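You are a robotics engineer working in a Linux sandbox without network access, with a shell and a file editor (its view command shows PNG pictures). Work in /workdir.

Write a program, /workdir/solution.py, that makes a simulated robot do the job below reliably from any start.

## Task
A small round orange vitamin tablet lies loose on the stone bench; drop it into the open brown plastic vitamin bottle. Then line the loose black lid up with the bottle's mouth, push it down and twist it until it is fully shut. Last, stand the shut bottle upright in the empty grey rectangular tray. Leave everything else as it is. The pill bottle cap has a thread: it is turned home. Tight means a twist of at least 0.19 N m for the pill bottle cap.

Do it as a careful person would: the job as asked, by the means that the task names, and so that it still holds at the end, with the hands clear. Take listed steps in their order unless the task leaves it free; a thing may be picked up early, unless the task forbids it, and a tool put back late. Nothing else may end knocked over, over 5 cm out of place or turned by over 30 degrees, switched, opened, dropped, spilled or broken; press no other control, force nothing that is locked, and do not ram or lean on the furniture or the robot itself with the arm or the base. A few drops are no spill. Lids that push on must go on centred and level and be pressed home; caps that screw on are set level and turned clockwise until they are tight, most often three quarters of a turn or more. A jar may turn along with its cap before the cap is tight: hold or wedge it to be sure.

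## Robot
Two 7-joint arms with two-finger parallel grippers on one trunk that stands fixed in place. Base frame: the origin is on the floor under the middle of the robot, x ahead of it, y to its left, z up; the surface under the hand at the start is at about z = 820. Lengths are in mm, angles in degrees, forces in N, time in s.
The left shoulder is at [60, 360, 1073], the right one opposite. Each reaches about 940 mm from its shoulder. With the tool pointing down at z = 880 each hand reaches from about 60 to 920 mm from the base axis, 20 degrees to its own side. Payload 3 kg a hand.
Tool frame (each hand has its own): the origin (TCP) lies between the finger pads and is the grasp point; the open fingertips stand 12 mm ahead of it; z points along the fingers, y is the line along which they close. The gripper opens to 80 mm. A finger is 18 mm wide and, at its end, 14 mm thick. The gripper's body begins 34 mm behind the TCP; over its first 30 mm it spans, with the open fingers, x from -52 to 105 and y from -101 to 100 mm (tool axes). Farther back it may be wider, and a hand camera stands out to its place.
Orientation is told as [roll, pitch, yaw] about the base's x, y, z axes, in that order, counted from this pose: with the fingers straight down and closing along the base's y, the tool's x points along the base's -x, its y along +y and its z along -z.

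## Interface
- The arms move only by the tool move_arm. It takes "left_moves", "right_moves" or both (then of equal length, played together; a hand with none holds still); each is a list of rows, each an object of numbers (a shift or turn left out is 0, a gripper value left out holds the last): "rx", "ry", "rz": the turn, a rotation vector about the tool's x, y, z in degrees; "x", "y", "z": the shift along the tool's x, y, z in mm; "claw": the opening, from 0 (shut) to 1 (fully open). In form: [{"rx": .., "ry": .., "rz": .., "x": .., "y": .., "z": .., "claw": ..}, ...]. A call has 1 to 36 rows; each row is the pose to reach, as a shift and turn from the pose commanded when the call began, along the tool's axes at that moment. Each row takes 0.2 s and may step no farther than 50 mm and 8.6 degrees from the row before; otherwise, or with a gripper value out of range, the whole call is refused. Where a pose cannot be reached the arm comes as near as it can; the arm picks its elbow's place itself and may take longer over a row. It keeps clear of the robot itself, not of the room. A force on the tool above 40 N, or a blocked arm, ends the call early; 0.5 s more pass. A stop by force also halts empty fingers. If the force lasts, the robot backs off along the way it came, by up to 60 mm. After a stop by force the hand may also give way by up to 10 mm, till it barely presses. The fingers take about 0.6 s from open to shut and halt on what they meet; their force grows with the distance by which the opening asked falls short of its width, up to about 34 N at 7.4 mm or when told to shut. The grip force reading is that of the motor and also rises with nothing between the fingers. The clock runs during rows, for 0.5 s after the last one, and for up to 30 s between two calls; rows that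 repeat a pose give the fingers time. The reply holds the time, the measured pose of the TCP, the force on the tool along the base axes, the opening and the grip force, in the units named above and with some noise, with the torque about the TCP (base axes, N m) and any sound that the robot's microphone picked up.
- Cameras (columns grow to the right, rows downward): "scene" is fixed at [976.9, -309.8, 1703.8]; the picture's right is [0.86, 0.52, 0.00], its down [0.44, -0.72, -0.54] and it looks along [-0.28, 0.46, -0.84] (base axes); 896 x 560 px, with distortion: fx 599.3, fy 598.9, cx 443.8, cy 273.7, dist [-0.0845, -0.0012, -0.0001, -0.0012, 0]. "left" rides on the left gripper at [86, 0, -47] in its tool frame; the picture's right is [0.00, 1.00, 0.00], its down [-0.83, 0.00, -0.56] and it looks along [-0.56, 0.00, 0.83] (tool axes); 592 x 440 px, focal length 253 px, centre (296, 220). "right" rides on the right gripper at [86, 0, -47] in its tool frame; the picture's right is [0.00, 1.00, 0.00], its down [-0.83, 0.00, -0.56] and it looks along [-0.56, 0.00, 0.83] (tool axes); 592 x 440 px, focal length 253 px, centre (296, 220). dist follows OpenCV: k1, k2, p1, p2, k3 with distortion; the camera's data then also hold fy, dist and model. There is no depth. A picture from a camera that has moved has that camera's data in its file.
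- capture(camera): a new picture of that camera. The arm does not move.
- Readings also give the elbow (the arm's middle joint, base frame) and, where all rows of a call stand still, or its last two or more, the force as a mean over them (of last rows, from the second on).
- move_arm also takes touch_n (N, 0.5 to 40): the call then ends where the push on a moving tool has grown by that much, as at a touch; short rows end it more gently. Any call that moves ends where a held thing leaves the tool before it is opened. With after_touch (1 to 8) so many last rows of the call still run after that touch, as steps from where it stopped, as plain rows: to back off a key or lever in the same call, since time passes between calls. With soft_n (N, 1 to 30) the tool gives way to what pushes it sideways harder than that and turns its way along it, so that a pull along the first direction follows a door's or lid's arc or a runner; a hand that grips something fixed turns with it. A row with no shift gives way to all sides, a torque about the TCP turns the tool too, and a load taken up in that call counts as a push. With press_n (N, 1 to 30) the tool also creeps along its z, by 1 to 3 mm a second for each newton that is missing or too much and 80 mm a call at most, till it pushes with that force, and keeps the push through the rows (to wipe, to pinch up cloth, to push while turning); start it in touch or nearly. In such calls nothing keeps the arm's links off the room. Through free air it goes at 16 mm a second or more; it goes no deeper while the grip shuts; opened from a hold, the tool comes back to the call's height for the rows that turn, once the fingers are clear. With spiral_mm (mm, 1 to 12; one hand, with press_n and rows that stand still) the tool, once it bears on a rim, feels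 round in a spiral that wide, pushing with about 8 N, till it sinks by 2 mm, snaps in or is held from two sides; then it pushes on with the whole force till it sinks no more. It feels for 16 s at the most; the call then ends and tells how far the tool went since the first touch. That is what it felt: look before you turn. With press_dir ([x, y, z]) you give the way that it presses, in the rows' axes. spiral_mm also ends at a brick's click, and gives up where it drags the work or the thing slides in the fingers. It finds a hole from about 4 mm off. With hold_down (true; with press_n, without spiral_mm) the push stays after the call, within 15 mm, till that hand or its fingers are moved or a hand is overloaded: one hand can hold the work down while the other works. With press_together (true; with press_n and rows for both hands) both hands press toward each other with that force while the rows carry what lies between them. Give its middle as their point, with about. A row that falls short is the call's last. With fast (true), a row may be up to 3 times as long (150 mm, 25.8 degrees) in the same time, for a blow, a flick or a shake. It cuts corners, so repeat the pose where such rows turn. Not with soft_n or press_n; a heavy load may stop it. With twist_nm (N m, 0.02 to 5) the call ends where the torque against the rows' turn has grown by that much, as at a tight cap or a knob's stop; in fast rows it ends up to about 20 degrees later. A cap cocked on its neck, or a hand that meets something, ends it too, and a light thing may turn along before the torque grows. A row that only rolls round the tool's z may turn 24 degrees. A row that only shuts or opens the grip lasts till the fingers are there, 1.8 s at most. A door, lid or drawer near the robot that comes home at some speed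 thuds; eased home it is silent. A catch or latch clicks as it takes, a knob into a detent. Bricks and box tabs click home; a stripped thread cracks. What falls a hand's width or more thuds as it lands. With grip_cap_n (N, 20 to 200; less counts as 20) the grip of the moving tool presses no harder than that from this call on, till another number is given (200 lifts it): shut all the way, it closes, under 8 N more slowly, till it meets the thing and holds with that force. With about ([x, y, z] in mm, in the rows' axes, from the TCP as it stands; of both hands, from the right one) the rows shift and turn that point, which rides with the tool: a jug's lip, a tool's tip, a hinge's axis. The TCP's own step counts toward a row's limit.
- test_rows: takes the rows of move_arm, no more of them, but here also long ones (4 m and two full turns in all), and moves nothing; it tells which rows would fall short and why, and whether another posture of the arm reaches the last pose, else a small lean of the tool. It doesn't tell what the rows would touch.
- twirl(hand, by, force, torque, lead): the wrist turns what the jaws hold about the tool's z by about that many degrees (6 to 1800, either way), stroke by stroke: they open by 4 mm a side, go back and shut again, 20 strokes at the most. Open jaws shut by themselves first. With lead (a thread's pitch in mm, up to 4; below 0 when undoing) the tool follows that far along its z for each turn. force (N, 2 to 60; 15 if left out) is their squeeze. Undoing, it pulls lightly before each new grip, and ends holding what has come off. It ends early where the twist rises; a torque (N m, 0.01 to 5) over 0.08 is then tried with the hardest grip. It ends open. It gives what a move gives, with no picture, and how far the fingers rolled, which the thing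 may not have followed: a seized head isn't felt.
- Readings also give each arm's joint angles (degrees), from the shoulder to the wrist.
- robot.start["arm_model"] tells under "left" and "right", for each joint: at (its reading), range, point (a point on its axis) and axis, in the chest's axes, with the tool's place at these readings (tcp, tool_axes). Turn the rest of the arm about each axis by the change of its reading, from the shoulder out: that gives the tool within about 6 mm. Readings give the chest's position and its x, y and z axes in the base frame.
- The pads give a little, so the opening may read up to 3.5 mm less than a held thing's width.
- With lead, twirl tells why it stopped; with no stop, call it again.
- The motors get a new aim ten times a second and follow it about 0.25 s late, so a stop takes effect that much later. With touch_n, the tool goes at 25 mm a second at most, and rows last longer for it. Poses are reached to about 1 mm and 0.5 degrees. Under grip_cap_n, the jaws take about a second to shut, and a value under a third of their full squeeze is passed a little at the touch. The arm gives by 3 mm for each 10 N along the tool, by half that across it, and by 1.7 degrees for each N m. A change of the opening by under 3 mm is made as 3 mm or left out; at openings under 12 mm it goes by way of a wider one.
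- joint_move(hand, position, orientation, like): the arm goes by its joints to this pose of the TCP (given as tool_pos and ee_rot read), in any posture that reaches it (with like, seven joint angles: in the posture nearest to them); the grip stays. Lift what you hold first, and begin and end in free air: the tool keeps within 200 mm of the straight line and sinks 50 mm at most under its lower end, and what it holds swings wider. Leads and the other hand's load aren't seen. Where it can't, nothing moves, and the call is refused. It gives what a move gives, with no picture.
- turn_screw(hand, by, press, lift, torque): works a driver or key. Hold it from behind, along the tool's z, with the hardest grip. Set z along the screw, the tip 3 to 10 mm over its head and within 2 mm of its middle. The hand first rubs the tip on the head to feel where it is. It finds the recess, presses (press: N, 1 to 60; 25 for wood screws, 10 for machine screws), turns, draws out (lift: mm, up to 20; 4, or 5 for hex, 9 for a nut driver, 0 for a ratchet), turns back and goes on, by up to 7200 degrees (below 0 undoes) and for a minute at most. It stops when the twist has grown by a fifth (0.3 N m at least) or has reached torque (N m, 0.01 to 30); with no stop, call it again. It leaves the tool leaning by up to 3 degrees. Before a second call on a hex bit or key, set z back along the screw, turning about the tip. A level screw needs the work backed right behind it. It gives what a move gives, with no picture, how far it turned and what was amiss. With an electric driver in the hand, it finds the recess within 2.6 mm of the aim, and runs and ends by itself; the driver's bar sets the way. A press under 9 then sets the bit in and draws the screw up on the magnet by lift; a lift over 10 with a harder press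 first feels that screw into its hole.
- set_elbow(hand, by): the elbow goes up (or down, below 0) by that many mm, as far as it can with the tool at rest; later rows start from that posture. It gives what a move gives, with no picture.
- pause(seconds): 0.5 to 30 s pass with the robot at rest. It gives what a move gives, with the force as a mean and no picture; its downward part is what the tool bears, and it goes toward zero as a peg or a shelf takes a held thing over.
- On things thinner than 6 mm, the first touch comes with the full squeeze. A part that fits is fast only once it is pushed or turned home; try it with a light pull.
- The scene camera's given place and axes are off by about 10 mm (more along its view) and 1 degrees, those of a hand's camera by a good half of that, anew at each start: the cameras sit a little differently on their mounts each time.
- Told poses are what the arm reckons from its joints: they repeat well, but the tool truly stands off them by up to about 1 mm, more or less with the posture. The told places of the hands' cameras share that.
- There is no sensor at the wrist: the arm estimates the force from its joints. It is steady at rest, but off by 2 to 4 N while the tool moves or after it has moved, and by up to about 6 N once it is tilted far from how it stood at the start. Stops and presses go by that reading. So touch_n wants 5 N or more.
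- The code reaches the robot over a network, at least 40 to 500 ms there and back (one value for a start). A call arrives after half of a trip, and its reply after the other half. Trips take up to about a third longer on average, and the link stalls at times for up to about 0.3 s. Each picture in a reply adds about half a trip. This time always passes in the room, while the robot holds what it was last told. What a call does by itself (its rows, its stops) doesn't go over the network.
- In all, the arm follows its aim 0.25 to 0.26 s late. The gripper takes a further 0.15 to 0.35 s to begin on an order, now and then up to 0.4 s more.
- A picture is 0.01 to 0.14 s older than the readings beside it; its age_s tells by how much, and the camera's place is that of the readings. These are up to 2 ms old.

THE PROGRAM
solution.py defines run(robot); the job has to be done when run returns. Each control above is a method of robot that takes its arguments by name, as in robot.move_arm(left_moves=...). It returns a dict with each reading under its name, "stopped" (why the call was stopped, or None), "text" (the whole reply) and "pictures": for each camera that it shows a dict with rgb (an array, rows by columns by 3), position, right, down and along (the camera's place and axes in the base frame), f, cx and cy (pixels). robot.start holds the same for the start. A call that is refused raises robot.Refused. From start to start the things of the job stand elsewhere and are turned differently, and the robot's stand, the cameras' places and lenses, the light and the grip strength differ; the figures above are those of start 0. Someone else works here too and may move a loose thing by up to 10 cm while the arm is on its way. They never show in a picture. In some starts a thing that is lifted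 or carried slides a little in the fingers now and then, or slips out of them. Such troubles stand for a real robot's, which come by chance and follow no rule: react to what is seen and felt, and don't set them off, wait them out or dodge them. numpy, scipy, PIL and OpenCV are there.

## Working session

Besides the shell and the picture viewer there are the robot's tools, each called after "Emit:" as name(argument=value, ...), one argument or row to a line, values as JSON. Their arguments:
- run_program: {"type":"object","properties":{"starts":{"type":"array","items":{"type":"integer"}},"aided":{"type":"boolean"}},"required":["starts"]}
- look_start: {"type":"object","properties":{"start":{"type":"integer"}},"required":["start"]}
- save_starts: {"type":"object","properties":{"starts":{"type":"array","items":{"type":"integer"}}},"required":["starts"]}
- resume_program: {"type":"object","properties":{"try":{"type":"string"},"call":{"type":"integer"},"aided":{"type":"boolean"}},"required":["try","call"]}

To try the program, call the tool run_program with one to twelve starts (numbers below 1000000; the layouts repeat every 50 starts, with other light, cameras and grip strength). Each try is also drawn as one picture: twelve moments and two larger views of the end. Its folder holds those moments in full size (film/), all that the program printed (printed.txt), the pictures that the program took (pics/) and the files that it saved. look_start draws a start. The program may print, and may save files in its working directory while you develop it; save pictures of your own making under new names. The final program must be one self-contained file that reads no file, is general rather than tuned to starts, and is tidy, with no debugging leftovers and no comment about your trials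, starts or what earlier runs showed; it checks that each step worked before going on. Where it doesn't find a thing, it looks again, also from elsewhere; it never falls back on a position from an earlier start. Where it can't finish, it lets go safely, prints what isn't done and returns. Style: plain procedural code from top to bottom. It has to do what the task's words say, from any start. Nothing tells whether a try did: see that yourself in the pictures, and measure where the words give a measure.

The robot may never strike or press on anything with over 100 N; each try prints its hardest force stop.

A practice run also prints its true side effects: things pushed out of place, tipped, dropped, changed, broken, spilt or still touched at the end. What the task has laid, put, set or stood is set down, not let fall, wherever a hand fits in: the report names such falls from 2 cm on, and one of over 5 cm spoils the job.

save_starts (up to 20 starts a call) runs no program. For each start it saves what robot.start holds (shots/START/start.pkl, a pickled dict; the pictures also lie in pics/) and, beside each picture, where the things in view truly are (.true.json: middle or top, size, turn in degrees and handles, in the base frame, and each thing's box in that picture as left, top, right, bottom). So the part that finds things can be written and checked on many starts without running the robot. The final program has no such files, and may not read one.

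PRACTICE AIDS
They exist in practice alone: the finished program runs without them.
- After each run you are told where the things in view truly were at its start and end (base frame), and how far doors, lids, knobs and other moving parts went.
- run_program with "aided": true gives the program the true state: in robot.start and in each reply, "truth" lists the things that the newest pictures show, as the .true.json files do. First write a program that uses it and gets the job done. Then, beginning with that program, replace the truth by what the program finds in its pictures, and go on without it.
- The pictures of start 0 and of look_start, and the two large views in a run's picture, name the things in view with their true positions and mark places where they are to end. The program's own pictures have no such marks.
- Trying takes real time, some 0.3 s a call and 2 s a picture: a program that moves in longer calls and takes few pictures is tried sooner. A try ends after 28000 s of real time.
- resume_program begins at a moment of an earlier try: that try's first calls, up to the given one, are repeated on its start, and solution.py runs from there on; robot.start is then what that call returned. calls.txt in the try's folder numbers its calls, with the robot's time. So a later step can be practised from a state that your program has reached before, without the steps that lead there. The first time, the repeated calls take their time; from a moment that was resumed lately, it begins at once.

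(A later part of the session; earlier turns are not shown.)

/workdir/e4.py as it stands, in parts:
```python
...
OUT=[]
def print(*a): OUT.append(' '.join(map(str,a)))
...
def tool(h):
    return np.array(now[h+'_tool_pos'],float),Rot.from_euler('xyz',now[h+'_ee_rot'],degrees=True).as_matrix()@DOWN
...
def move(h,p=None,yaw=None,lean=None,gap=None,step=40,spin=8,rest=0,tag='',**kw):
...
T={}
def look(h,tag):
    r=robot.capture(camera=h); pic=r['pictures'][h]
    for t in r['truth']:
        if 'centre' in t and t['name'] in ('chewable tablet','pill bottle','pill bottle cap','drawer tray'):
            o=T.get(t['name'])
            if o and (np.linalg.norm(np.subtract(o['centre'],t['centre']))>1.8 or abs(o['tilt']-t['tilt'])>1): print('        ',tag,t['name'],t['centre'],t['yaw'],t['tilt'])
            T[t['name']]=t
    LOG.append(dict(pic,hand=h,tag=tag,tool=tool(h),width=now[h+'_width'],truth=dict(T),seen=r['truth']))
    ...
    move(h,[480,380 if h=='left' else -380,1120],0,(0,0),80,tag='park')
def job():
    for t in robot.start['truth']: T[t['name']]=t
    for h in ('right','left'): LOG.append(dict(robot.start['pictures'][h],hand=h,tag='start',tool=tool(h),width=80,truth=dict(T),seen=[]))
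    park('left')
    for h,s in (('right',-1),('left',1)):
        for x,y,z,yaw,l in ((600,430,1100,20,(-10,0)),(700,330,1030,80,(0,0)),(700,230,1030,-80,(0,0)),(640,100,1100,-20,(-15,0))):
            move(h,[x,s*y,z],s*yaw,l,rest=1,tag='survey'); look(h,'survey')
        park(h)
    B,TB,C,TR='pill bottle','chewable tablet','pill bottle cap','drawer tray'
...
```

Emit:
run_program(
  starts=[3,4,5,6,8,9,10,11,12,13],
  aided=true,
)

```text
start 3: the program ran to its end; ended at 123 s after 83 calls; force stops 0; side effects: pills tipped; pills was dropped, not set down; picture: runs/007_start3/film.png
truly, at the start (base frame, mm): chewable tablet middle [831.0, -488.0, 823.0], turned -148.0 degrees; pill bottle middle [830.0, -154.0, 860.0], turned -17.0 degrees; unit2 drawer3 in tray top [701.0, 186.0, 824.0], turned -169.0 degrees; drawer tray middle [701.0, 186.0, 837.0], turned -169.0 degrees; pill bottle cap middle [730.0, 30.0, 828.0], turned 90.0 degrees
truly, at the end (base frame, mm): pill bottle middle [145.0, 96.0, 93.0], turned -174.0 degrees; unit2 drawer3 in tray top [700.0, 190.0, 824.0], turned -169.0 degrees; drawer tray middle [700.0, 190.0, 837.0], turned -169.0 degrees; hand care drawer middle [800.0, -10.0, 664.0], slid to 0.0 (shut 0.0, open 390.0); wax pot middle [960.0, 50.0, 856.0], turned -90.0 degrees; face cloth middle [988.0, -228.0, 823.0], its own corners [[1094.0, -324.0, 823.0], [1086.0, -127.0, 823.0], [887.0, -134.0, 823.0], [896.0, -332.0, 823.0]], 100% lying open; wax spatula middle [960.0, 140.0, 821.0], turned 93.0 degrees
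truly, parts that move: face care drawer slides from 0 (shut) to 390 (open) mm: 0 at the start, 0 to 0 on the way, 0 at the end; hand care drawer slides from 0 (shut) to 390 (open) mm: 0 at the start, 0 to 0 on the way, 0 at the end; lipstick drawer slides from 0 (shut) to 390 (open) mm: 0 at the start, 0 to 0 on the way, 0 at the end; steamer switch turns from -10 (shut) to 10 (open) degrees: -10 at the start, -10 to -10 on the way, -10 at the end; wax heat dial turns from 0 (shut) to 160 (open) degrees: 0 at the start, 0 to 0 on the way, 0 at the end; steamer lid turns from 0 (shut) to 105 (open) degrees: -0 at the start, -0 to -0 on the way, -0 at the end; wax warmer lid turns from 0 (shut) to 105 (open) degrees: -0 at the start, -0 to -0 on the way, -0 at the end; cosmetics fridge door turns from 0 (shut) to 110 (open) degrees: 0 at the start, 0 to 0 on the way, 0 at the end

start 4: the program ran to its end; ended at 87 s after 56 calls; force stops 0; side effects: pills/cap is still touched; picture: runs/007_start4/film.png
truly, at the start (base frame, mm): chewable tablet middle [767.0, -217.0, 823.0], turned -91.0 degrees; pill bottle middle [585.0, -114.0, 860.0], turned -100.0 degrees; unit2 drawer3 in tray top [694.0, 490.0, 824.0], turned -93.0 degrees
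truly, at the end (base frame, mm): pill bottle middle [589.0, -118.0, 860.0], turned -100.0 degrees; pill bottle cap middle [586.0, -122.0, 908.0], turned 143.0 degrees; face cloth middle [938.0, -128.0, 823.0], its own corners [[1044.0, -224.0, 823.0], [1036.0, -27.0, 823.0], [837.0, -34.0, 823.0], [846.0, -232.0, 823.0]], 100% lying open; hand care drawer middle [749.0, 90.0, 664.0], slid to 0.0 (shut 0.0, open 390.0); serum bottle dropper middle [910.0, -310.0, 893.0], turned -100.0 degrees; serum bottle middle [910.0, -310.0, 852.0], turned -100.0 degrees; wax pot middle [910.0, 150.0, 856.0], turned -90.0 degrees; face care drawer middle [750.0, -430.0, 664.0], slid to 0.0 (shut 0.0, open 390.0)
truly, parts that move: cosmetics fridge door turns from 0 (shut) to 110 (open) degrees: 0 at the start, 0 to 0 on the way, 0 at the end; face care drawer slides from 0 (shut) to 390 (open) mm: 0 at the start, 0 to 0 on the way, 0 at the end; ultrasonic start button slides from 0 (shut) to 3 (open) mm: -0 at the start, -0 to -0 on the way, -0 at the end; hand care drawer slides from 0 (shut) to 390 (open) mm: 0 at the start, 0 to 0 on the way, 0 at the end; wax heat dial turns from 0 (shut) to 160 (open) degrees: 0 at the start, 0 to 0 on the way, 0 at the end; steamer switch turns from -10 (shut) to 10 (open) degrees: -10 at the start, -10 to -10 on the way, -10 at the end; steamer lid turns from 0 (shut) to 105 (open) degrees: -0 at the start, -0 to -0 on the way, -0 at the end; foot care drawer slides from 0 (shut) to 390 (open) mm: 0 at the start, 0 to 0 on the way, 0 at the end

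start 5: the program ran to its end; ended at 70 s after 54 calls; force stops 0; side effects: pills is still touched; picture: runs/007_start5/film.png
truly, at the start (base frame, mm): chewable tablet middle [573.0, -390.0, 823.0], turned 158.0 degrees; pill bottle middle [632.0, -110.0, 860.0], turned -63.0 degrees; unit2 drawer3 in tray top [669.0, 255.0, 824.0], turned 51.0 degrees; drawer tray middle [669.0, 255.0, 837.0], turned 51.0 degrees; pill bottle cap middle [680.0, 80.0, 828.0], turned 90.0 degrees
truly, at the end (base frame, mm): pill bottle middle [632.0, -110.0, 860.0], turned -63.0 degrees; unit2 drawer3 in tray top [669.0, 256.0, 824.0], turned 52.0 degrees; pill bottle cap middle [598.0, 128.0, 828.0], turned -76.0 degrees; hand care drawer middle [749.0, 40.0, 664.0], slid to 0.0 (shut 0.0, open 390.0); face cloth middle [938.0, -178.0, 823.0], its own corners [[1044.0, -274.0, 823.0], [1036.0, -77.0, 823.0], [837.0, -84.0, 823.0], [846.0, -282.0, 823.0]], 100% lying open; wax pot middle [910.0, 100.0, 856.0], turned -90.0 degrees; serum bottle dropper middle [910.0, -360.0, 893.0], turned -100.0 degrees; drawer tray middle [669.0, 256.0, 837.0], turned 52.0 degrees; serum bottle middle [910.0, -360.0, 852.0], turned -100.0 degrees; wax spatula middle [910.0, 190.0, 821.0], turned 93.0 degrees
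truly, parts that move: cosmetics fridge door turns from 0 (shut) to 110 (open) degrees: 0 at the start, 0 to 0 on the way, 0 at the end; face care drawer slides from 0 (shut) to 390 (open) mm: 0 at the start, 0 to 0 on the way, 0 at the end; steamer switch turns from -10 (shut) to 10 (open) degrees: -10 at the start, -10 to -10 on the way, -10 at the end; ultrasonic start button slides from 0 (shut) to 3 (open) mm: -0 at the start, -0 to -0 on the way, -0 at the end; lipstick drawer slides from 0 (shut) to 390 (open) mm: 0 at the start, 0 to 0 on the way, 0 at the end; hand care drawer slides from 0 (shut) to 390 (open) mm: 0 at the start, 0 to 0 on the way, 0 at the end; wax heat dial turns from 0 (shut) to 160 (open) degrees: 0 at the start, 0 to 0 on the way, 0 at the end; mask drawer slides from 0 (shut) to 390 (open) mm: 0 at the start, 0 to 0 on the way, 0 at the end

start 6: the program ran to its end; ended at 121 s after 69 calls; force stops 0; side effects: pills tipped; pills was dropped, not set down; picture: runs/007_start6/film.png
truly, at the start (base frame, mm): chewable tablet middle [777.0, -377.0, 823.0], turned -85.0 degrees; pill bottle middle [598.0, -196.0, 860.0], turned -89.0 degrees; unit2 drawer3 in tray top [696.0, 217.0, 824.0], turned -69.0 degrees
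truly, at the end (base frame, mm): pill bottle middle [614.0, -315.0, 842.0], turned 71.0 degrees; unit2 drawer3 in tray top [696.0, 217.0, 824.0], turned -69.0 degrees; pill bottle cap middle [648.0, -326.0, 842.0], turned 72.0 degrees; serum bottle dropper middle [910.0, -360.0, 893.0], turned -100.0 degrees; face cloth middle [938.0, -178.0, 823.0], its own corners [[1044.0, -274.0, 823.0], [1036.0, -77.0, 823.0], [837.0, -84.0, 823.0], [846.0, -282.0, 823.0]], 100% lying open; serum bottle middle [910.0, -360.0, 852.0], turned -100.0 degrees; hand care drawer middle [749.0, 40.0, 664.0], slid to 0.0 (shut 0.0, open 390.0)
truly, parts that move: cosmetics fridge door turns from 0 (shut) to 110 (open) degrees: 0 at the start, 0 to 0 on the way, 0 at the end; face care drawer slides from 0 (shut) to 390 (open) mm: 0 at the start, 0 to 0 on the way, 0 at the end; steamer switch turns from -10 (shut) to 10 (open) degrees: -10 at the start, -10 to -10 on the way, -10 at the end; lipstick drawer slides from 0 (shut) to 390 (open) mm: 0 at the start, 0 to 0 on the way, 0 at the end; hand care drawer slides from 0 (shut) to 390 (open) mm: 0 at the start, 0 to 0 on the way, 0 at the end; wax heat dial turns from 0 (shut) to 160 (open) degrees: 0 at the start, 0 to 0 on the way, 0 at the end

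start 8: the program ran to its end; ended at 104 s after 70 calls; force stops 0; side effects: pills/cap is still touched; picture: runs/007_start8/film.png
truly, at the start (base frame, mm): chewable tablet middle [837.0, -325.0, 823.0], turned -31.0 degrees; pill bottle middle [774.0, -37.0, 860.0], turned 53.0 degrees; unit2 drawer3 in tray top [772.0, 517.0, 824.0], turned 13.0 degrees; drawer tray middle [772.0, 517.0, 837.0], turned 13.0 degrees; pill bottle cap middle [730.0, 130.0, 828.0], turned 90.0 degrees
truly, at the end (base frame, mm): pill bottle middle [642.0, -83.0, 861.0], turned 52.0 degrees; unit2 drawer3 in tray top [772.0, 517.0, 824.0], turned 13.0 degrees; pill bottle cap middle [644.0, -83.0, 908.0], turned 147.0 degrees; hand care drawer middle [800.0, 90.0, 664.0], slid to 0.0 (shut 0.0, open 390.0); face cloth middle [988.0, -128.0, 823.0], its own corners [[1094.0, -225.0, 823.0], [1086.0, -28.0, 823.0], [887.0, -35.0, 823.0], [896.0, -232.0, 823.0]], 100% lying open; serum bottle dropper middle [960.0, -310.0, 893.0], turned -100.0 degrees; serum bottle middle [960.0, -310.0, 852.0], turned -100.0 degrees; wax pot middle [960.0, 150.0, 856.0], turned -90.0 degrees
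truly, parts that move: face care drawer slides from 0 (shut) to 390 (open) mm: 0 at the start, 0 to 0 on the way, 0 at the end; cosmetics fridge door turns from 0 (shut) to 110 (open) degrees: 0 at the start, 0 to 0 on the way, 0 at the end; hand care drawer slides from 0 (shut) to 390 (open) mm: 0 at the start, 0 to 0 on the way, 0 at the end; wax heat dial turns from 0 (shut) to 160 (open) degrees: 0 at the start, 0 to 0 on the way, 0 at the end; steamer switch turns from -10 (shut) to 10 (open) degrees: -10 at the start, -10 to -10 on the way, -10 at the end; steamer lid turns from 0 (shut) to 105 (open) degrees: -0 at the start, -0 to -0 on the way, -0 at the end; mask drawer slides from 0 (shut) to 390 (open) mm: 0 at the start, 0 to 0 on the way, 0 at the end

start 9: the program ran to its end; ended at 174 s after 105 calls; force stops 0; side effects: none; picture: runs/007_start9/film.png
truly, at the start (base frame, mm): chewable tablet middle [724.0, -382.0, 823.0], turned -146.0 degrees; pill bottle middle [803.0, -209.0, 860.0], turned 17.0 degrees; unit2 drawer3 in tray top [644.0, 360.0, 824.0], turned -45.0 degrees; pill bottle cap middle [680.0, 80.0, 828.0], turned 90.0 degrees; drawer tray middle [644.0, 360.0, 837.0], turned -45.0 degrees; serum bottle dropper middle [910.0, -360.0, 893.0], turned -100.0 degrees
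truly, at the end (base frame, mm): pill bottle middle [643.0, 360.0, 864.0], turned -41.0 degrees; pill bottle cap middle [643.0, 360.0, 899.0], turned 179.0 degrees; drawer tray middle [644.0, 360.0, 837.0], turned -45.0 degrees; ring middle [888.0, 359.0, 828.0], turned 90.0 degrees; trinket dish middle [910.0, 330.0, 829.0], turned 94.0 degrees; bangle middle [912.0, 302.0, 831.0], turned 90.0 degrees; ring middle [923.0, 369.0, 828.0], turned 90.0 degrees; wax spatula middle [910.0, 190.0, 821.0], turned 93.0 degrees; measuring jug middle [930.0, 600.0, 892.0], turned 90.0 degrees; face cloth middle [938.0, -178.0, 823.0], its own corners [[1044.0, -275.0, 823.0], [1036.0, -78.0, 823.0], [837.0, -85.0, 823.0], [846.0, -282.0, 823.0]], 100% lying open; serum bottle dropper middle [910.0, -360.0, 893.0], turned -100.0 degrees; hand care drawer middle [750.0, 40.0, 664.0], slid to 0.0 (shut 0.0, open 390.0); wax pot middle [910.0, 100.0, 856.0], turned -90.0 degrees; serum bottle middle [910.0, -360.0, 852.0], turned -100.0 degrees; lipstick drawer middle [750.0, 560.0, 664.0], slid to 0.0 (shut 0.0, open 390.0); silver polish tin lid middle [1025.0, 330.0, 838.0], turned -98.0 degrees
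truly, parts that move: cosmetics fridge door turns from 0 (shut) to 110 (open) degrees: 0 at the start, 0 to 0 on the way, 0 at the end; face care drawer slides from 0 (shut) to 390 (open) mm: 0 at the start, 0 to 0 on the way, 0 at the end; ultrasonic start button slides from 0 (shut) to 3 (open) mm: -0 at the start, -0 to -0 on the way, -0 at the end; lipstick drawer slides from 0 (shut) to 390 (open) mm: 0 at the start, 0 to 0 on the way, 0 at the end; hand care drawer slides from 0 (shut) to 390 (open) mm: 0 at the start, 0 to 0 on the way, 0 at the end; wax heat dial turns from 0 (shut) to 160 (open) degrees: 0 at the start, 0 to 0 on the way, 0 at the end; steamer switch turns from -10 (shut) to 10 (open) degrees: -10 at the start, -10 to -10 on the way, -10 at the end

start 10: the program ran to its end; ended at 155 s after 108 calls; force stops 0; side effects: none; picture: runs/007_start10/film.png
truly, at the start (base frame, mm): chewable tablet middle [574.0, -243.0, 823.0], turned -26.0 degrees; pill bottle middle [757.0, 10.0, 860.0], turned -114.0 degrees; unit2 drawer3 in tray top [689.0, 348.0, 824.0], turned 26.0 degrees; drawer tray middle [689.0, 348.0, 837.0], turned 26.0 degrees; pill bottle cap middle [680.0, 80.0, 828.0], turned 90.0 degrees; ring middle [888.0, 359.0, 828.0], turned 90.0 degrees; bangle middle [912.0, 302.0, 831.0], turned 90.0 degrees; trinket dish middle [910.0, 330.0, 829.0], turned 94.0 degrees; ring middle [923.0, 369.0, 828.0], turned 90.0 degrees; wax spatula middle [910.0, 190.0, 821.0], turned 93.0 degrees
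truly, at the end (base frame, mm): pill bottle middle [690.0, 348.0, 864.0], turned -178.0 degrees; pill bottle cap middle [690.0, 348.0, 899.0], turned 176.0 degrees; drawer tray middle [689.0, 348.0, 837.0], turned 26.0 degrees; ring middle [888.0, 359.0, 828.0], turned 90.0 degrees; trinket dish middle [910.0, 330.0, 829.0], turned 94.0 degrees; bangle middle [912.0, 302.0, 831.0], turned 90.0 degrees; ring middle [923.0, 369.0, 828.0], turned 90.0 degrees; wax spatula middle [910.0, 190.0, 821.0], turned 93.0 degrees; measuring jug middle [930.0, 600.0, 892.0], turned 90.0 degrees; wax pot middle [910.0, 100.0, 856.0], turned -90.0 degrees; silver polish tin lid middle [1025.0, 330.0, 838.0], turned -98.0 degrees; silver polish tin middle [1025.0, 330.0, 830.0], turned -98.0 degrees; serum bottle dropper middle [910.0, -360.0, 893.0], turned -100.0 degrees; face cloth middle [938.0, -178.0, 823.0], its own corners [[1044.0, -274.0, 823.0], [1036.0, -77.0, 823.0], [837.0, -84.0, 823.0], [846.0, -282.0, 823.0]], 100% lying open; serum bottle middle [910.0, -360.0, 852.0], turned -100.0 degrees; lipstick drawer middle [749.0, 560.0, 664.0], slid to 0.0 (shut 0.0, open 390.0)
truly, parts that move: cosmetics fridge door turns from 0 (shut) to 110 (open) degrees: 0 at the start, 0 to 0 on the way, 0 at the end; face care drawer slides from 0 (shut) to 390 (open) mm: 0 at the start, 0 to 0 on the way, 0 at the end; steamer switch turns from -10 (shut) to 10 (open) degrees: -10 at the start, -10 to -10 on the way, -10 at the end; lipstick drawer slides from 0 (shut) to 390 (open) mm: 0 at the start, 0 to 0 on the way, 0 at the end; hand care drawer slides from 0 (shut) to 390 (open) mm: 0 at the start, 0 to 0 on the way, 0 at the end; wax heat dial turns from 0 (shut) to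 160 (open) degrees: 0 at the start, 0 to 0 on the way, 0 at the end; wax warmer lid turns from 0 (shut) to 105 (open) degrees: -0 at the start, -0 to -0 on the way, -0 at the end

start 11: the program ran to its end; ended at 159 s after 105 calls; force stops 0; side effects: none; picture: runs/007_start11/film.png
truly, at the start (base frame, mm): chewable tablet middle [729.0, -232.0, 823.0], turned 97.0 degrees; pill bottle middle [790.0, 182.0, 860.0], turned 24.0 degrees; unit2 drawer3 in tray top [696.0, 410.0, 824.0], turned 94.0 degrees; drawer tray middle [696.0, 410.0, 837.0], turned 94.0 degrees; serum bottle dropper middle [910.0, -310.0, 893.0], turned -100.0 degrees
truly, at the end (base frame, mm): pill bottle middle [695.0, 410.0, 864.0], turned -38.0 degrees; pill bottle cap middle [695.0, 410.0, 900.0], turned 176.0 degrees; drawer tray middle [696.0, 410.0, 837.0], turned 94.0 degrees; ring middle [888.0, 409.0, 828.0], turned 90.0 degrees; trinket dish middle [910.0, 380.0, 829.0], turned 94.0 degrees; bangle middle [912.0, 352.0, 831.0], turned 90.0 degrees; ring middle [923.0, 419.0, 828.0], turned 90.0 degrees; wax spatula middle [910.0, 240.0, 821.0], turned 93.0 degrees; measuring jug middle [930.0, 650.0, 892.0], turned 90.0 degrees; silver polish tin lid middle [1025.0, 380.0, 838.0], turned -98.0 degrees; wax pot middle [910.0, 150.0, 856.0], turned -90.0 degrees; silver polish tin middle [1025.0, 380.0, 830.0], turned -98.0 degrees; serum bottle dropper middle [910.0, -310.0, 893.0], turned -100.0 degrees; serum bottle middle [910.0, -310.0, 852.0], turned -100.0 degrees; face cloth middle [938.0, -128.0, 823.0], its own corners [[1044.0, -224.0, 823.0], [1036.0, -27.0, 823.0], [837.0, -34.0, 823.0], [846.0, -232.0, 823.0]], 100% lying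 open; lipstick drawer middle [749.0, 610.0, 664.0], slid to 0.0 (shut 0.0, open 390.0)
truly, parts that move: cosmetics fridge door turns from 0 (shut) to 110 (open) degrees: 0 at the start, 0 to 0 on the way, 0 at the end; face care drawer slides from 0 (shut) to 390 (open) mm: 0 at the start, 0 to 0 on the way, 0 at the end; ultrasonic start button slides from 0 (shut) to 3 (open) mm: -0 at the start, -0 to -0 on the way, -0 at the end; hand care drawer slides from 0 (shut) to 390 (open) mm: 0 at the start, 0 to 0 on the way, 0 at the end; wax heat dial turns from 0 (shut) to 160 (open) degrees: 0 at the start, 0 to 0 on the way, 0 at the end; steamer switch turns from -10 (shut) to 10 (open) degrees: -10 at the start, -10 to -10 on the way, -10 at the end; mask drawer slides from 0 (shut) to 390 (open) mm: 0 at the start, 0 to 0 on the way, 0 at the end; foot care drawer slides from 0 (shut) to 390 (open) mm: 0 at the start, 0 to 0 on the way, 0 at the end

start 12: the program ran to its end; ended at 127 s after 89 calls; force stops 0; side effects: none; picture: runs/007_start12/film.png
truly, at the start (base frame, mm): chewable tablet middle [642.0, -419.0, 823.0], turned 16.0 degrees; pill bottle middle [637.0, -56.0, 860.0], turned -168.0 degrees; unit2 drawer3 in tray top [759.0, 427.0, 824.0], turned 132.0 degrees; pill bottle cap middle [730.0, 80.0, 828.0], turned 90.0 degrees
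truly, at the end (base frame, mm): pill bottle middle [758.0, 427.0, 864.0], turned 128.0 degrees; pill bottle cap middle [758.0, 427.0, 899.0], turned 178.0 degrees; drawer tray middle [759.0, 427.0, 837.0], turned 132.0 degrees; ring middle [938.0, 359.0, 828.0], turned 90.0 degrees; ring middle [973.0, 369.0, 828.0], turned 90.0 degrees; trinket dish middle [960.0, 330.0, 829.0], turned 94.0 degrees; bangle middle [962.0, 302.0, 831.0], turned 90.0 degrees; measuring jug middle [980.0, 600.0, 892.0], turned 90.0 degrees; wax spatula middle [960.0, 190.0, 821.0], turned 93.0 degrees; lipstick drawer middle [800.0, 560.0, 664.0], slid to 0.0 (shut 0.0, open 390.0); silver polish tin lid middle [1075.0, 330.0, 838.0], turned -98.0 degrees; silver polish tin middle [1075.0, 330.0, 830.0], turned -98.0 degrees; wax pot middle [960.0, 100.0, 856.0], turned -90.0 degrees; hand care drawer middle [800.0, 40.0, 664.0], slid to 0.0 (shut 0.0, open 390.0); ultrasonic start button middle [1135.0, 305.0, 860.0], slid to -0.0 (shut 0.0, open 3.0); sanitiser button middle [1147.0, 565.0, 855.0], slid to -0.0 (shut 0.0, open 3.0)
truly, parts that move: face care drawer slides from 0 (shut) to 390 (open) mm: 0 at the start, 0 to 0 on the way, 0 at the end; cosmetics fridge door turns from 0 (shut) to 110 (open) degrees: 0 at the start, 0 to 0 on the way, 0 at the end; lipstick drawer slides from 0 (shut) to 390 (open) mm: 0 at the start, 0 to 0 on the way, 0 at the end; hand care drawer slides from 0 (shut) to 390 (open) mm: 0 at the start, 0 to 0 on the way, 0 at the end; mask drawer slides from 0 (shut) to 390 (open) mm: 0 at the start, 0 to 0 on the way, 0 at the end; wax heat dial turns from 0 (shut) to 160 (open) degrees: 0 at the start, 0 to 0 on the way, 0 at the end; ultrasonic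 start button slides from 0 (shut) to 3 (open) mm: -0 at the start, -0 to -0 on the way, -0 at the end; sanitiser button slides from 0 (shut) to 3 (open) mm: -0 at the start, -0 to -0 on the way, -0 at the end

start 13: the program ran to its end; ended at 135 s after 87 calls; force stops 0; side effects: none; picture: runs/007_start13/film.png
truly, at the start (base frame, mm): chewable tablet middle [797.0, -395.0, 823.0], turned -118.0 degrees; pill bottle middle [648.0, -110.0, 860.0], turned 120.0 degrees; unit2 drawer3 in tray top [651.0, 331.0, 824.0], turned 124.0 degrees; drawer tray middle [651.0, 331.0, 837.0], turned 124.0 degrees; pill bottle cap middle [680.0, 30.0, 828.0], turned 90.0 degrees
truly, at the end (base frame, mm): pill bottle middle [650.0, 330.0, 864.0], turned 49.0 degrees; unit2 drawer3 in tray top [651.0, 331.0, 824.0], turned 124.0 degrees; pill bottle cap middle [650.0, 330.0, 900.0], turned -180.0 degrees; drawer tray middle [651.0, 331.0, 837.0], turned 124.0 degrees; ring middle [888.0, 309.0, 828.0], turned 90.0 degrees; trinket dish middle [910.0, 280.0, 829.0], turned 94.0 degrees; bangle middle [912.0, 252.0, 831.0], turned 90.0 degrees; ring middle [923.0, 319.0, 828.0], turned 90.0 degrees; measuring jug middle [930.0, 550.0, 892.0], turned 90.0 degrees; wax spatula middle [910.0, 140.0, 821.0], turned 93.0 degrees; face cloth middle [938.0, -228.0, 823.0], its own corners [[1044.0, -325.0, 823.0], [1036.0, -128.0, 823.0], [837.0, -135.0, 823.0], [846.0, -332.0, 823.0]], 100% lying open; hand care drawer middle [750.0, -10.0, 664.0], slid to 0.0 (shut 0.0, open 390.0); serum bottle dropper middle [910.0, -410.0, 893.0], turned -100.0 degrees; lipstick drawer middle [750.0, 510.0, 664.0], slid to 0.0 (shut 0.0, open 390.0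); serum bottle middle [910.0, -410.0, 852.0], turned -100.0 degrees; silver polish tin lid middle [1025.0, 280.0, 838.0], turned -98.0 degrees
truly, parts that move: face care drawer slides from 0 (shut) to 390 (open) mm: 0 at the start, 0 to 0 on the way, 0 at the end; cosmetics fridge door turns from 0 (shut) to 110 (open) degrees: 0 at the start, 0 to 0 on the way, 0 at the end; hand care drawer slides from 0 (shut) to 390 (open) mm: 0 at the start, 0 to 0 on the way, 0 at the end; lipstick drawer slides from 0 (shut) to 390 (open) mm: 0 at the start, 0 to 0 on the way, 0 at the end; ultrasonic start button slides from 0 (shut) to 3 (open) mm: -0 at the start, -0 to -0 on the way, -0 at the end; steamer switch turns from -10 (shut) to 10 (open) degrees: -10 at the start, -10 to -10 on the way, -10 at the end; wax heat dial turns from 0 (shut) to 160 (open) degrees: 0 at the start, 0 to 0 on the way, 0 at the end
```

```bash
cd /workdir; for s in 3 6; do echo == $s; tail -14 runs/007_start$s/out.txt | cut -c1-170; echo; done; echo == 5; grep -A14 "hover l" runs/007_start5/out.txt | cut -c1-150 | head -16; for s in 4 8; do echo == $s; tail -8 runs/007_start$s/out.txt | cut -c1-330; echo; done
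```

```text
== 3
         closed bottle pill bottle [641.0, -80.0, 860.0] -33.0 0
         closed bottle pill bottle cap [641.0, -80.0, 896.0] -110.0 0
 116.0 joint r [479.6, -300.1, 1019.8] [31.7, -90.0, 23.5] F [-1.7, 3.3, 1.3] Tz -0.46 w 79.4 0.0 
[-26.1, -9.8, 8.2, 161.6, 105.6, 83.3, -152.6]
 117.4  l [640.4, -79.4, 904.9] [-0.2, 0.0, 69.8] F [2.0, -0.2, -1.0] Tz 0.0 w 60.5 0.1 
 118.8 grip l [640.4, -79.4, 904.9] [-0.1, 0.0, 69.8] F [2.0, 0.1, -1.3] Tz 0.01 w 36.1 28.1 
 120.6  r [566.0, -187.1, 940.0] [-1.2, -85.0, 56.1] F [-2.8, 1.3, 3.4] Tz -0.35 w 79.4 0.1 
[-14.4, 12.9, 18.2, 145.0, 123.9, 68.2, -163.7] [209.1, -370.9, 1364.0]
 122.3  l [641.6, -80.6, 984.8] [0.1, -0.3, 70.3] F [1.5, 0.0, 0.1] Tz 0.01 w 0.0 19.9 ['stopped in row 5 (left hand): the held thing left the tool; the commanded pose is
         lifted bottle chewable tablet [353.0, 21.0, 197.0] 166.0 153
         lifted bottle pill bottle [337.0, 27.0, 164.0] -36.0 27
         side chewable tablet [189.0, 76.0, 175.0] 166.0 141
         side pill bottle [210.0, 68.0, 146.0] -38.0 39
FAILED lost

== 6
 113.0 joint r [480.1, -299.9, 1020.5] [160.8, -90.0, -105.6] F [-0.3, 0.6, 0.4] Tz -0.13 w 79.6 0.1 
[-30.0, -9.8, 12.1, 161.5, 105.8, 84.1, -152.5]
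 114.7  l [598.8, -195.8, 904.0] [0.0, -0.2, 69.9] F [1.1, -0.1, 1.6] Tz -0.02 w 60.1 0.0 
 116.8 grip l [599.0, -195.8, 904.5] [-0.1, -0.2, 69.9] F [1.2, -0.2, 1.8] Tz -0.03 w 36.4 36.5 
 118.7  r [524.4, -302.7, 939.3] [0.1, -85.2, 54.8] F [-0.1, -0.6, 0.9] Tz 0.1 w 79.6 0.1 
[-28.4, 9.1, 13.0, 151.1, 106.3, 77.0, -161.4] [183.0, -404.9, 1372.1]
 120.4  l [599.1, -196.1, 986.1] [0.1, 0.1, 70.4] F [0.6, 0.2, 1.1] Tz -0.11 w 26.3 0.1 ['stopped in row 5 (left hand): the held thing left the tool; the commanded pose i
         lifted bottle chewable tablet [626.0, -259.0, 834.0] 113.0 95
         lifted bottle pill bottle [632.0, -264.0, 842.0] 71.0 90
         lifted bottle pill bottle cap [665.0, -276.0, 842.0] 71.0 90
         side chewable tablet [597.0, -285.0, 833.0] 161.0 49
         side pill bottle [619.0, -303.0, 842.0] 71.0 90
         side pill bottle cap [652.0, -314.0, 841.0] 71.0 90
FAILED lost

== 5
  56.7 hover l [679.5, 80.6, 938.3] [-0.1, 0.0, 5.7] F [0.8, 0.4, 1.5] Tz -0.02 w 59.8 0.0 
  58.0 near l [679.7, 80.0, 873.2] [-0.1, 0.0, 5.7] F [0.5, 0.1, 0.4] Tz 0.09 w 59.8 0.0 
  60.3  l [680.8, 79.4, 838.2] [-0.1, 0.0, 5.7] F [0.7, 1.2, 1.4] Tz 0.06 w 59.8 0.1 
  62.2 grip l [680.4, 79.2, 837.8] [0.3, 0.2, 5.8] F [0.4, 0.9, 1.1] Tz 0.23 w 36.4 29.3 
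  64.1  l [679.5, 80.4, 934.8] [-0.3, -0.3, 5.7] F [0.8, -0.3, 0.2] Tz 0.07 w 26.5 0.1 ['stopped in row 4 (left hand): the held thing left the tool; t
         lifted cap pill bottle cap [598.0, 128.0, 828.0] -76.0 0
  66.4 carry l [632.7, -109.1, 950.2] [0.1, -0.2, 65.7] F [0.5, -0.1, 0.8] Tz 0.22 w 0.0 20.5 
  67.5  l [631.2, -111.8, 923.7] [-0.2, 0.1, 65.4] F [-0.3, -0.6, 0.8] Tz 0.05 w 0.0 20.9 
  70.0 touch l [631.7, -110.5, 912.8] [-0.2, 0.1, 65.4] F [0.0, -0.4, 0.9] Tz 0.04 w 0.0 20.7 ["stopped in row 9 (left hand): the force on the tool ch
FAILED to seat
== 4
         cap at bottle pill bottle cap [584.0, -115.0, 915.0] 143.0 0
  69.5 touch l [585.1, -113.8, 917.7] [-0.1, 0.1, 63.0] F [1.7, 0.5, 1.1] Tz 0.36 w 36.0 44.6 ["stopped in row 7 (left hand): the force on the tool changed by as much as was asked; the commanded pose now lies on the row's line, as far along as the tool got"]
         cap on bottle pill bottle cap [585.0, -115.0, 908.0] 143.0 0
  86.9 spiral l [586.1, -121.3, 918.0] [0.9, 0.0, 62.5] F [-1.3, 3.8, 6.8] Tz 0.25 w 36.0 45.3 ['the left tool went since the first touch: [1.4, -7.1, 0.1]']
         spiral chewable tablet [586.0, -124.0, 833.0] -68.0 90
         spiral pill bottle [589.0, -118.0, 860.0] -100.0 1
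         spiral pill bottle cap [586.0, -122.0, 908.0] 143.0 1
FAILED to seat

== 8
         cap at bottle pill bottle cap [639.0, -80.0, 915.0] 147.0 0
  86.5 touch l [639.9, -80.0, 917.3] [0.1, -0.3, 67.9] F [-0.7, -0.3, 1.2] Tz 0.16 w 35.7 43.2 ["stopped in row 7 (left hand): the force on the tool changed by as much as was asked; the commanded pose now lies on the row's line, as far along as the tool got"]
         cap on bottle pill bottle cap [639.0, -81.0, 908.0] 147.0 1
 103.7 spiral l [644.3, -82.5, 917.2] [-0.1, -0.4, 67.9] F [-1.1, 0.7, 8.1] Tz -0.05 w 35.7 42.9 ['the left tool went since the first touch: [4.3, -2.7, 0.0]']
         spiral chewable tablet [637.0, -88.0, 828.0] -24.0 3
         spiral pill bottle [642.0, -83.0, 861.0] 52.0 3
         spiral pill bottle cap [644.0, -83.0, 908.0] 147.0 1
FAILED to seat
```

```bash
cd /workdir; grep -h -i -E "spiral l|sound|thud|heard" runs/007*/out.txt | cut -c1-330; python3 - <<'E'
import pickle,glob,numpy as np
for f in sorted(glob.glob('runs/00[67]*/log.pkl')):
    L=pickle.load(open(f,'rb')); out=[]
    for v in L:
        p,R=v['tool']; tag=v['tag']
        n={'gripped tablet':'chewable tablet','lifted tablet':'chewable tablet','tablet at bottle':'chewable tablet','gripped cap':'pill bottle cap','lifted cap':'pill bottle cap','cap at bottle':'pill bottle cap','gripped bottle':'pill bottle cap','lifted bottle':'pill bottle cap','over tray':'pill bottle cap','held bottle':'pill bottle','carry bottle':'pill bottle'}.get(tag)
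        if n:
            t=v['truth'][n]; o=R.T@(np.array(t['centre'])-p); out.append('%s(%d,%d,%d;%d)'%(''.join(w[0] for w in tag.split()),*np.round(o),t['tilt']))
    print(f[5:16],' '.join(out))
E
```

```text
  93.2 spiral l [644.5, -79.2, 908.0] [0.4, 0.4, 67.7] F [-1.3, 2.2, 0.4] Tz 0.03 w 36.3 24.9 ['the left tool went since the first touch: [3.7, 2.1, -9.2]', 'stopped in row 3 (left hand): it sank and bears again, or is held from two sides; the commanded pose is now the measured one']
 102.0 spiral l [641.1, -51.8, 908.6] [0.3, -0.6, 69.6] F [0.3, 0.9, -1.0] Tz -0.03 w 36.1 41.2 ['the left tool went since the first touch: [2.8, -1.5, -9.3]', 'stopped in row 3 (left hand): it sank and bears again, or is held from two sides; the commanded pose is now the measured one']
  86.9 spiral l [586.1, -121.3, 918.0] [0.9, 0.0, 62.5] F [-1.3, 3.8, 6.8] Tz 0.25 w 36.0 45.3 ['the left tool went since the first touch: [1.4, -7.1, 0.1]']
 103.7 spiral l [644.3, -82.5, 917.2] [-0.1, -0.4, 67.9] F [-1.1, 0.7, 8.1] Tz -0.05 w 35.7 42.9 ['the left tool went since the first touch: [4.3, -2.7, 0.0]']
 113.3 spiral l [635.8, -77.4, 908.8] [-0.3, 0.6, 68.0] F [-1.4, -4.6, 10.2] Tz -0.02 w 36.3 43.2 ['the left tool went since the first touch: [-4.7, 2.6, 0.1]']
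006_start0/ hb(15,0,37;0) cb(15,-1,36;1) gt(0,0,10;0) lt(0,0,11;0) tab(0,0,11;0) gc(0,0,10;0) lc(0,1,9;1) cab(-1,0,10;0) gb(0,0,9;0) lb(-1,0,9;0) ot(0,1,9;1)
006_start1/ gt(0,0,10;0) lt(0,0,11;0) tab(-1,-1,10;0) gc(1,-1,10;0) lc(1,0,10;1) cab(2,0,10;0)
006_start2/ gt(0,0,10;0) lt(0,0,10;0) tab(0,0,11;0) gc(0,0,10;0) lc(0,0,9;0) cab(1,-1,9;0) gb(0,0,9;0) lb(0,0,10;1) ot(1,0,9;4)
007_start10 hb(1,-1,37;0) cb(0,-1,38;0) gt(0,1,10;0) lt(0,1,10;1) tab(-1,1,12;1) gc(1,-1,9;0) lc(1,-1,8;0) cab(1,0,9;0) gb(1,0,9;0) lb(1,0,9;1) ot(0,-1,9;0)
007_start11 hb(0,0,39;0) cb(0,0,39;1) gt(1,0,11;0) lt(0,1,10;0) tab(0,0,10;0) gc(0,0,10;0) lc(-1,1,10;0) cab(-1,0,9;0) gb(0,0,9;1) lb(0,0,9;1) ot(1,0,9;1)
007_start12 gt(0,0,10;0) lt(0,0,10;0) tab(0,1,9;1) gc(0,0,10;0) lc(0,0,9;0) cab(0,0,8;0) gb(0,0,9;0) lb(1,0,9;0) ot(1,0,9;0)
007_start13 gt(0,0,10;0) lt(0,0,10;1) tab(0,0,10;0) gc(0,-1,10;0) lc(0,0,9;0) cab(0,0,10;0) gb(0,0,8;0) lb(1,1,9;0) ot(1,0,8;0)
007_start3/ hb(3,0,37;0) cb(3,0,38;0) gt(0,0,9;0) lt(1,0,10;0) tab(1,0,11;0) gc(0,0,9;0) lc(0,0,9;0) cab(1,0,10;0) gb(0,-1,9;1) lb(0,1,89;1)
007_start4/ gt(0,-1,11;0) lt(1,0,10;0) tab(0,-1,10;0) gc(1,-1,10;0) lc(1,0,10;0) cab(1,0,10;0)
007_start5/ gt(1,0,10;0) lt(0,-1,10;0) tab(0,-1,11;0) gc(-1,0,9;0) lc(77,56,106;0) cab(-204,130,95;0)
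007_start6/ gt(0,0,10;0) lt(0,0,9;1) tab(0,-1,10;1) gc(0,0,10;0) lc(0,0,10;0) cab(1,0,10;0) gb(0,0,8;0) lb(53,-89,144;90)
007_start8/ hb(1,0,37;0) cb(1,0,37;1) gt(-1,0,10;0) lt(0,0,10;0) tab(-1,0,10;0) gc(1,0,10;0) lc(2,0,10;1) cab(1,0,9;0)
007_start9/ hb(0,0,37;0) cb(0,1,38;0) gt(0,0,10;0) lt(-1,0,10;0) tab(-1,0,10;1) gc(-1,-1,10;0) lc(0,0,9;0) cab(-1,-1,10;0) gb(0,0,9;0) lb(1,0,10;0) ot(0,0,10;0)
```

```bash
cd /workdir; cat > ov.py <<'E'
import json, cv2, numpy as np, itertools, pickle
from scipy.spatial.transform import Rotation as Rot
R0=np.diag([-1.,1.,-1.])
def ori(*a): return Rot.from_euler('xyz',a,degrees=True).as_matrix()@R0
def proj(c,P):
    d=np.asarray(P,float)-c['position']; z=d@np.array(c['along']); x=d@np.array(c['right'])/z; y=d@np.array(c['down'])/z
    if 'dist' in c:
        r=x*x+y*y; k=1+c['dist'][0]*r+c['dist'][1]*r*r; x,y=x*k,y*k
    return np.stack([c['f']*x+c['cx'],c['f']*y+c['cy']],-1)
def box(lo,hi,R=np.eye(3),t=0): return np.array(list(itertools.product(*zip(lo,hi))),float)@R.T+t
CR=np.array([[0,1,0],[-.826,0,-.563],[-.563,0,.826]]).T
BOX=[box((-31,-101,-100),(31,101,-34)),box((-52,-12,-72),(-31,12,-46)),box((-14,-14,-28),(14,14,0),CR,np.array([86,0,-47]))]
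def draw(im,c,p,R,s,off=(0,0)):
    for B,col in zip(BOX,[(0,255,0),(0,0,255),(255,0,0)]):
        u=((proj(c,B@R.T+p)+off)*s).astype(int)
        for i,j in itertools.combinations(range(8),2):
            if bin(i^j).count('1')==1: cv2.line(im,tuple(map(int,u[i])),tuple(map(int,u[j])),col,1,cv2.LINE_AA)
    u=((proj(c,p)+off)*s).astype(int); cv2.circle(im,tuple(map(int,u)),3,(0,255,255),-1)
if __name__=='__main__':
    c=json.load(open('runs/005_start7/pics/074_left.json')); im=cv2.resize(cv2.imread('runs/005_start7/pics/074_left.png'),None,fx=2,fy=2)
    draw(im,c,np.array([642.0,-49.5,948.9]),ori(0.6,-87.8,44.7),2); a=im[:700,:800]
    d=pickle.load(open('shots/4/start.pkl','rb')); c=d['pictures']['scene']; im=cv2.resize(c['rgb'][...,::-1],None,fx=2.5,fy=2.5)
    draw(im,c,np.array(d['right_tool_pos']),R0,2.5); b=im[:700,850:1700]
    cv2.imwrite('v/a.png',np.hstack([a,b]))
E
python3 ov.py
```

```text
(no output)
```

View /workdir/v/a.png

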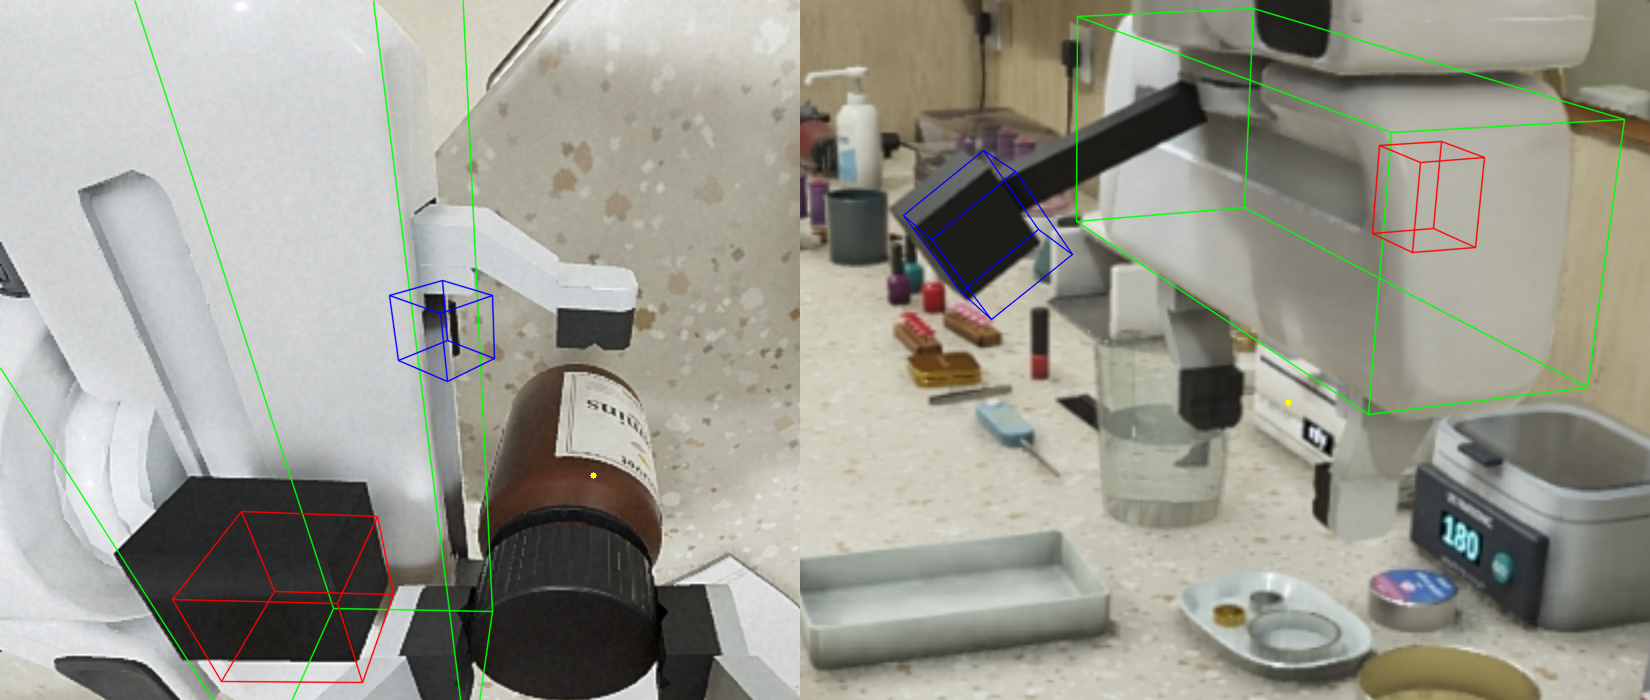

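```bash
cd /workdir; python3 - <<'E'
s=open('e4.py').read()
open('lib1.py','w').write(s[:s.index('def job():')])
E
cat > e5.py <<'E'
def run(r):
    global robot
    robot=r; now.update(r.start)
    move('right',[620,-130,1000],0,(0,0),44)
    move('left',[620,230,1130],0,(0,0),80)
    move('left',[620,110,1120],-90,(0,-56),80); look('left','a')
    move('right',None,180-1,(0,0)); look('left','b')
    move('right',None,90,(0,0)); look('left','c')
    pickle.dump((LOG,tool('right')),open('log.pkl','wb')); open('out.txt','w').write('\n'.join(OUT))
E
cat lib1.py e5.py > solution.py
```

```text
(no output)
```

Emit:
run_program(
  starts=[7],
  aided=true,
)

```text
start 7: the program ran to its end; ended at 19 s after 8 calls; force stops 0; side effects: none; picture: runs/008_start7/film.png
truly, at the start (base frame, mm): chewable tablet middle [719.0, -228.0, 823.0], turned 42.0 degrees; pill bottle middle [642.0, -51.0, 860.0], turned -37.0 degrees; unit2 drawer3 in tray top [666.0, 334.0, 824.0], turned 36.0 degrees; drawer tray middle [666.0, 334.0, 837.0], turned 36.0 degrees; pill bottle cap middle [680.0, 80.0, 828.0], turned 90.0 degrees
truly, at the end (base frame, mm): chewable tablet middle [719.0, -228.0, 823.0], turned 42.0 degrees; pill bottle middle [642.0, -51.0, 860.0], turned -37.0 degrees; unit2 drawer3 in tray top [666.0, 334.0, 824.0], turned 36.0 degrees; pill bottle cap middle [680.0, 80.0, 828.0], turned 90.0 degrees; face cloth middle [938.0, -178.0, 823.0], its own corners [[1044.0, -275.0, 823.0], [1036.0, -78.0, 823.0], [837.0, -85.0, 823.0], [846.0, -282.0, 823.0]], 100% lying open; drawer tray middle [666.0, 334.0, 837.0], turned 36.0 degrees; serum bottle dropper middle [910.0, -360.0, 893.0], turned -100.0 degrees; hand care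 drawer middle [750.0, 40.0, 664.0], slid to 0.0 (shut 0.0, open 390.0); serum bottle middle [910.0, -360.0, 852.0], turned -100.0 degrees; wax pot middle [910.0, 100.0, 856.0], turned -90.0 degrees; wax spatula middle [910.0, 190.0, 821.0], turned 93.0 degrees
truly, parts that move: hand care drawer slides from 0 (shut) to 390 (open) mm: 0 at the start, 0 to 0 on the way, 0 at the end
```

```bash
cd /workdir; d=$(ls -d runs/*_start7 | tail -1); cut -c1-200 $d/out.txt; echo; cat > ov2.py <<E
from ov import *
L,_=pickle.load(open('$d/log.pkl','rb'))
ims=[]
for v,yaw in zip(L,(0,179)):
    # resample the picture on the plane y = -130 in tool axes, 3 px per mm
    X,Z=np.meshgrid(np.arange(-130,130,1/3),np.arange(-290,30,1/3))
    P=np.stack([X,0*X,Z],-1)@ori(0,0,yaw).T+[620,-130,1000]
    u=proj(v,P).astype(np.float32); im=cv2.remap(v['rgb'][...,::-1].copy(),u[...,0],u[...,1],cv2.INTER_CUBIC)
    for x in range(-120,130,20): cv2.line(im,((x+130)*3,0),((x+130)*3,2000),(0,200,0) if x else (0,0,255),1); cv2.putText(im,str(x),((x+130)*3,12),0,.4,(0,0,255))
    for z in range(-280,30,20): cv2.line(im,(0,(z+290)*3),(2000,(z+290)*3),(0,200,0) if z else (0,0,255),1); cv2.putText(im,str(z),(0,(z+290)*3),0,.4,(0,0,255))
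    ims.append(im)
cv2.imwrite('v/a.png',np.hstack(ims))
E
python3 ov2.py
```

```text
   2.1  r [619.4, -129.1, 999.7] [0.0, 0.1, 0.0] F [0.6, 0.5, 0.5] Tz 0.06 w 43.9 0.1 
   3.5  l [619.3, 229.7, 1130.2] [-0.1, 0.0, 0.0] F [0.2, -1.3, 0.6] Tz 0.03 w 80.0 0.0 
   8.2  l [619.9, 109.7, 1119.4] [0.2, -55.8, -90.1] F [1.1, -1.4, -0.3] Tz 0.03 w 80.0 0.0 
  14.5  r [619.9, -130.3, 999.8] [0.1, 0.0, 179.0] F [-0.6, -0.6, -0.3] Tz 0.09 w 43.9 0.1 
  18.4  r [619.5, -129.5, 1000.1] [-0.1, 0.1, 89.8] F [0.3, -0.6, -0.1] Tz 0.16 w 43.9 0.1 
```

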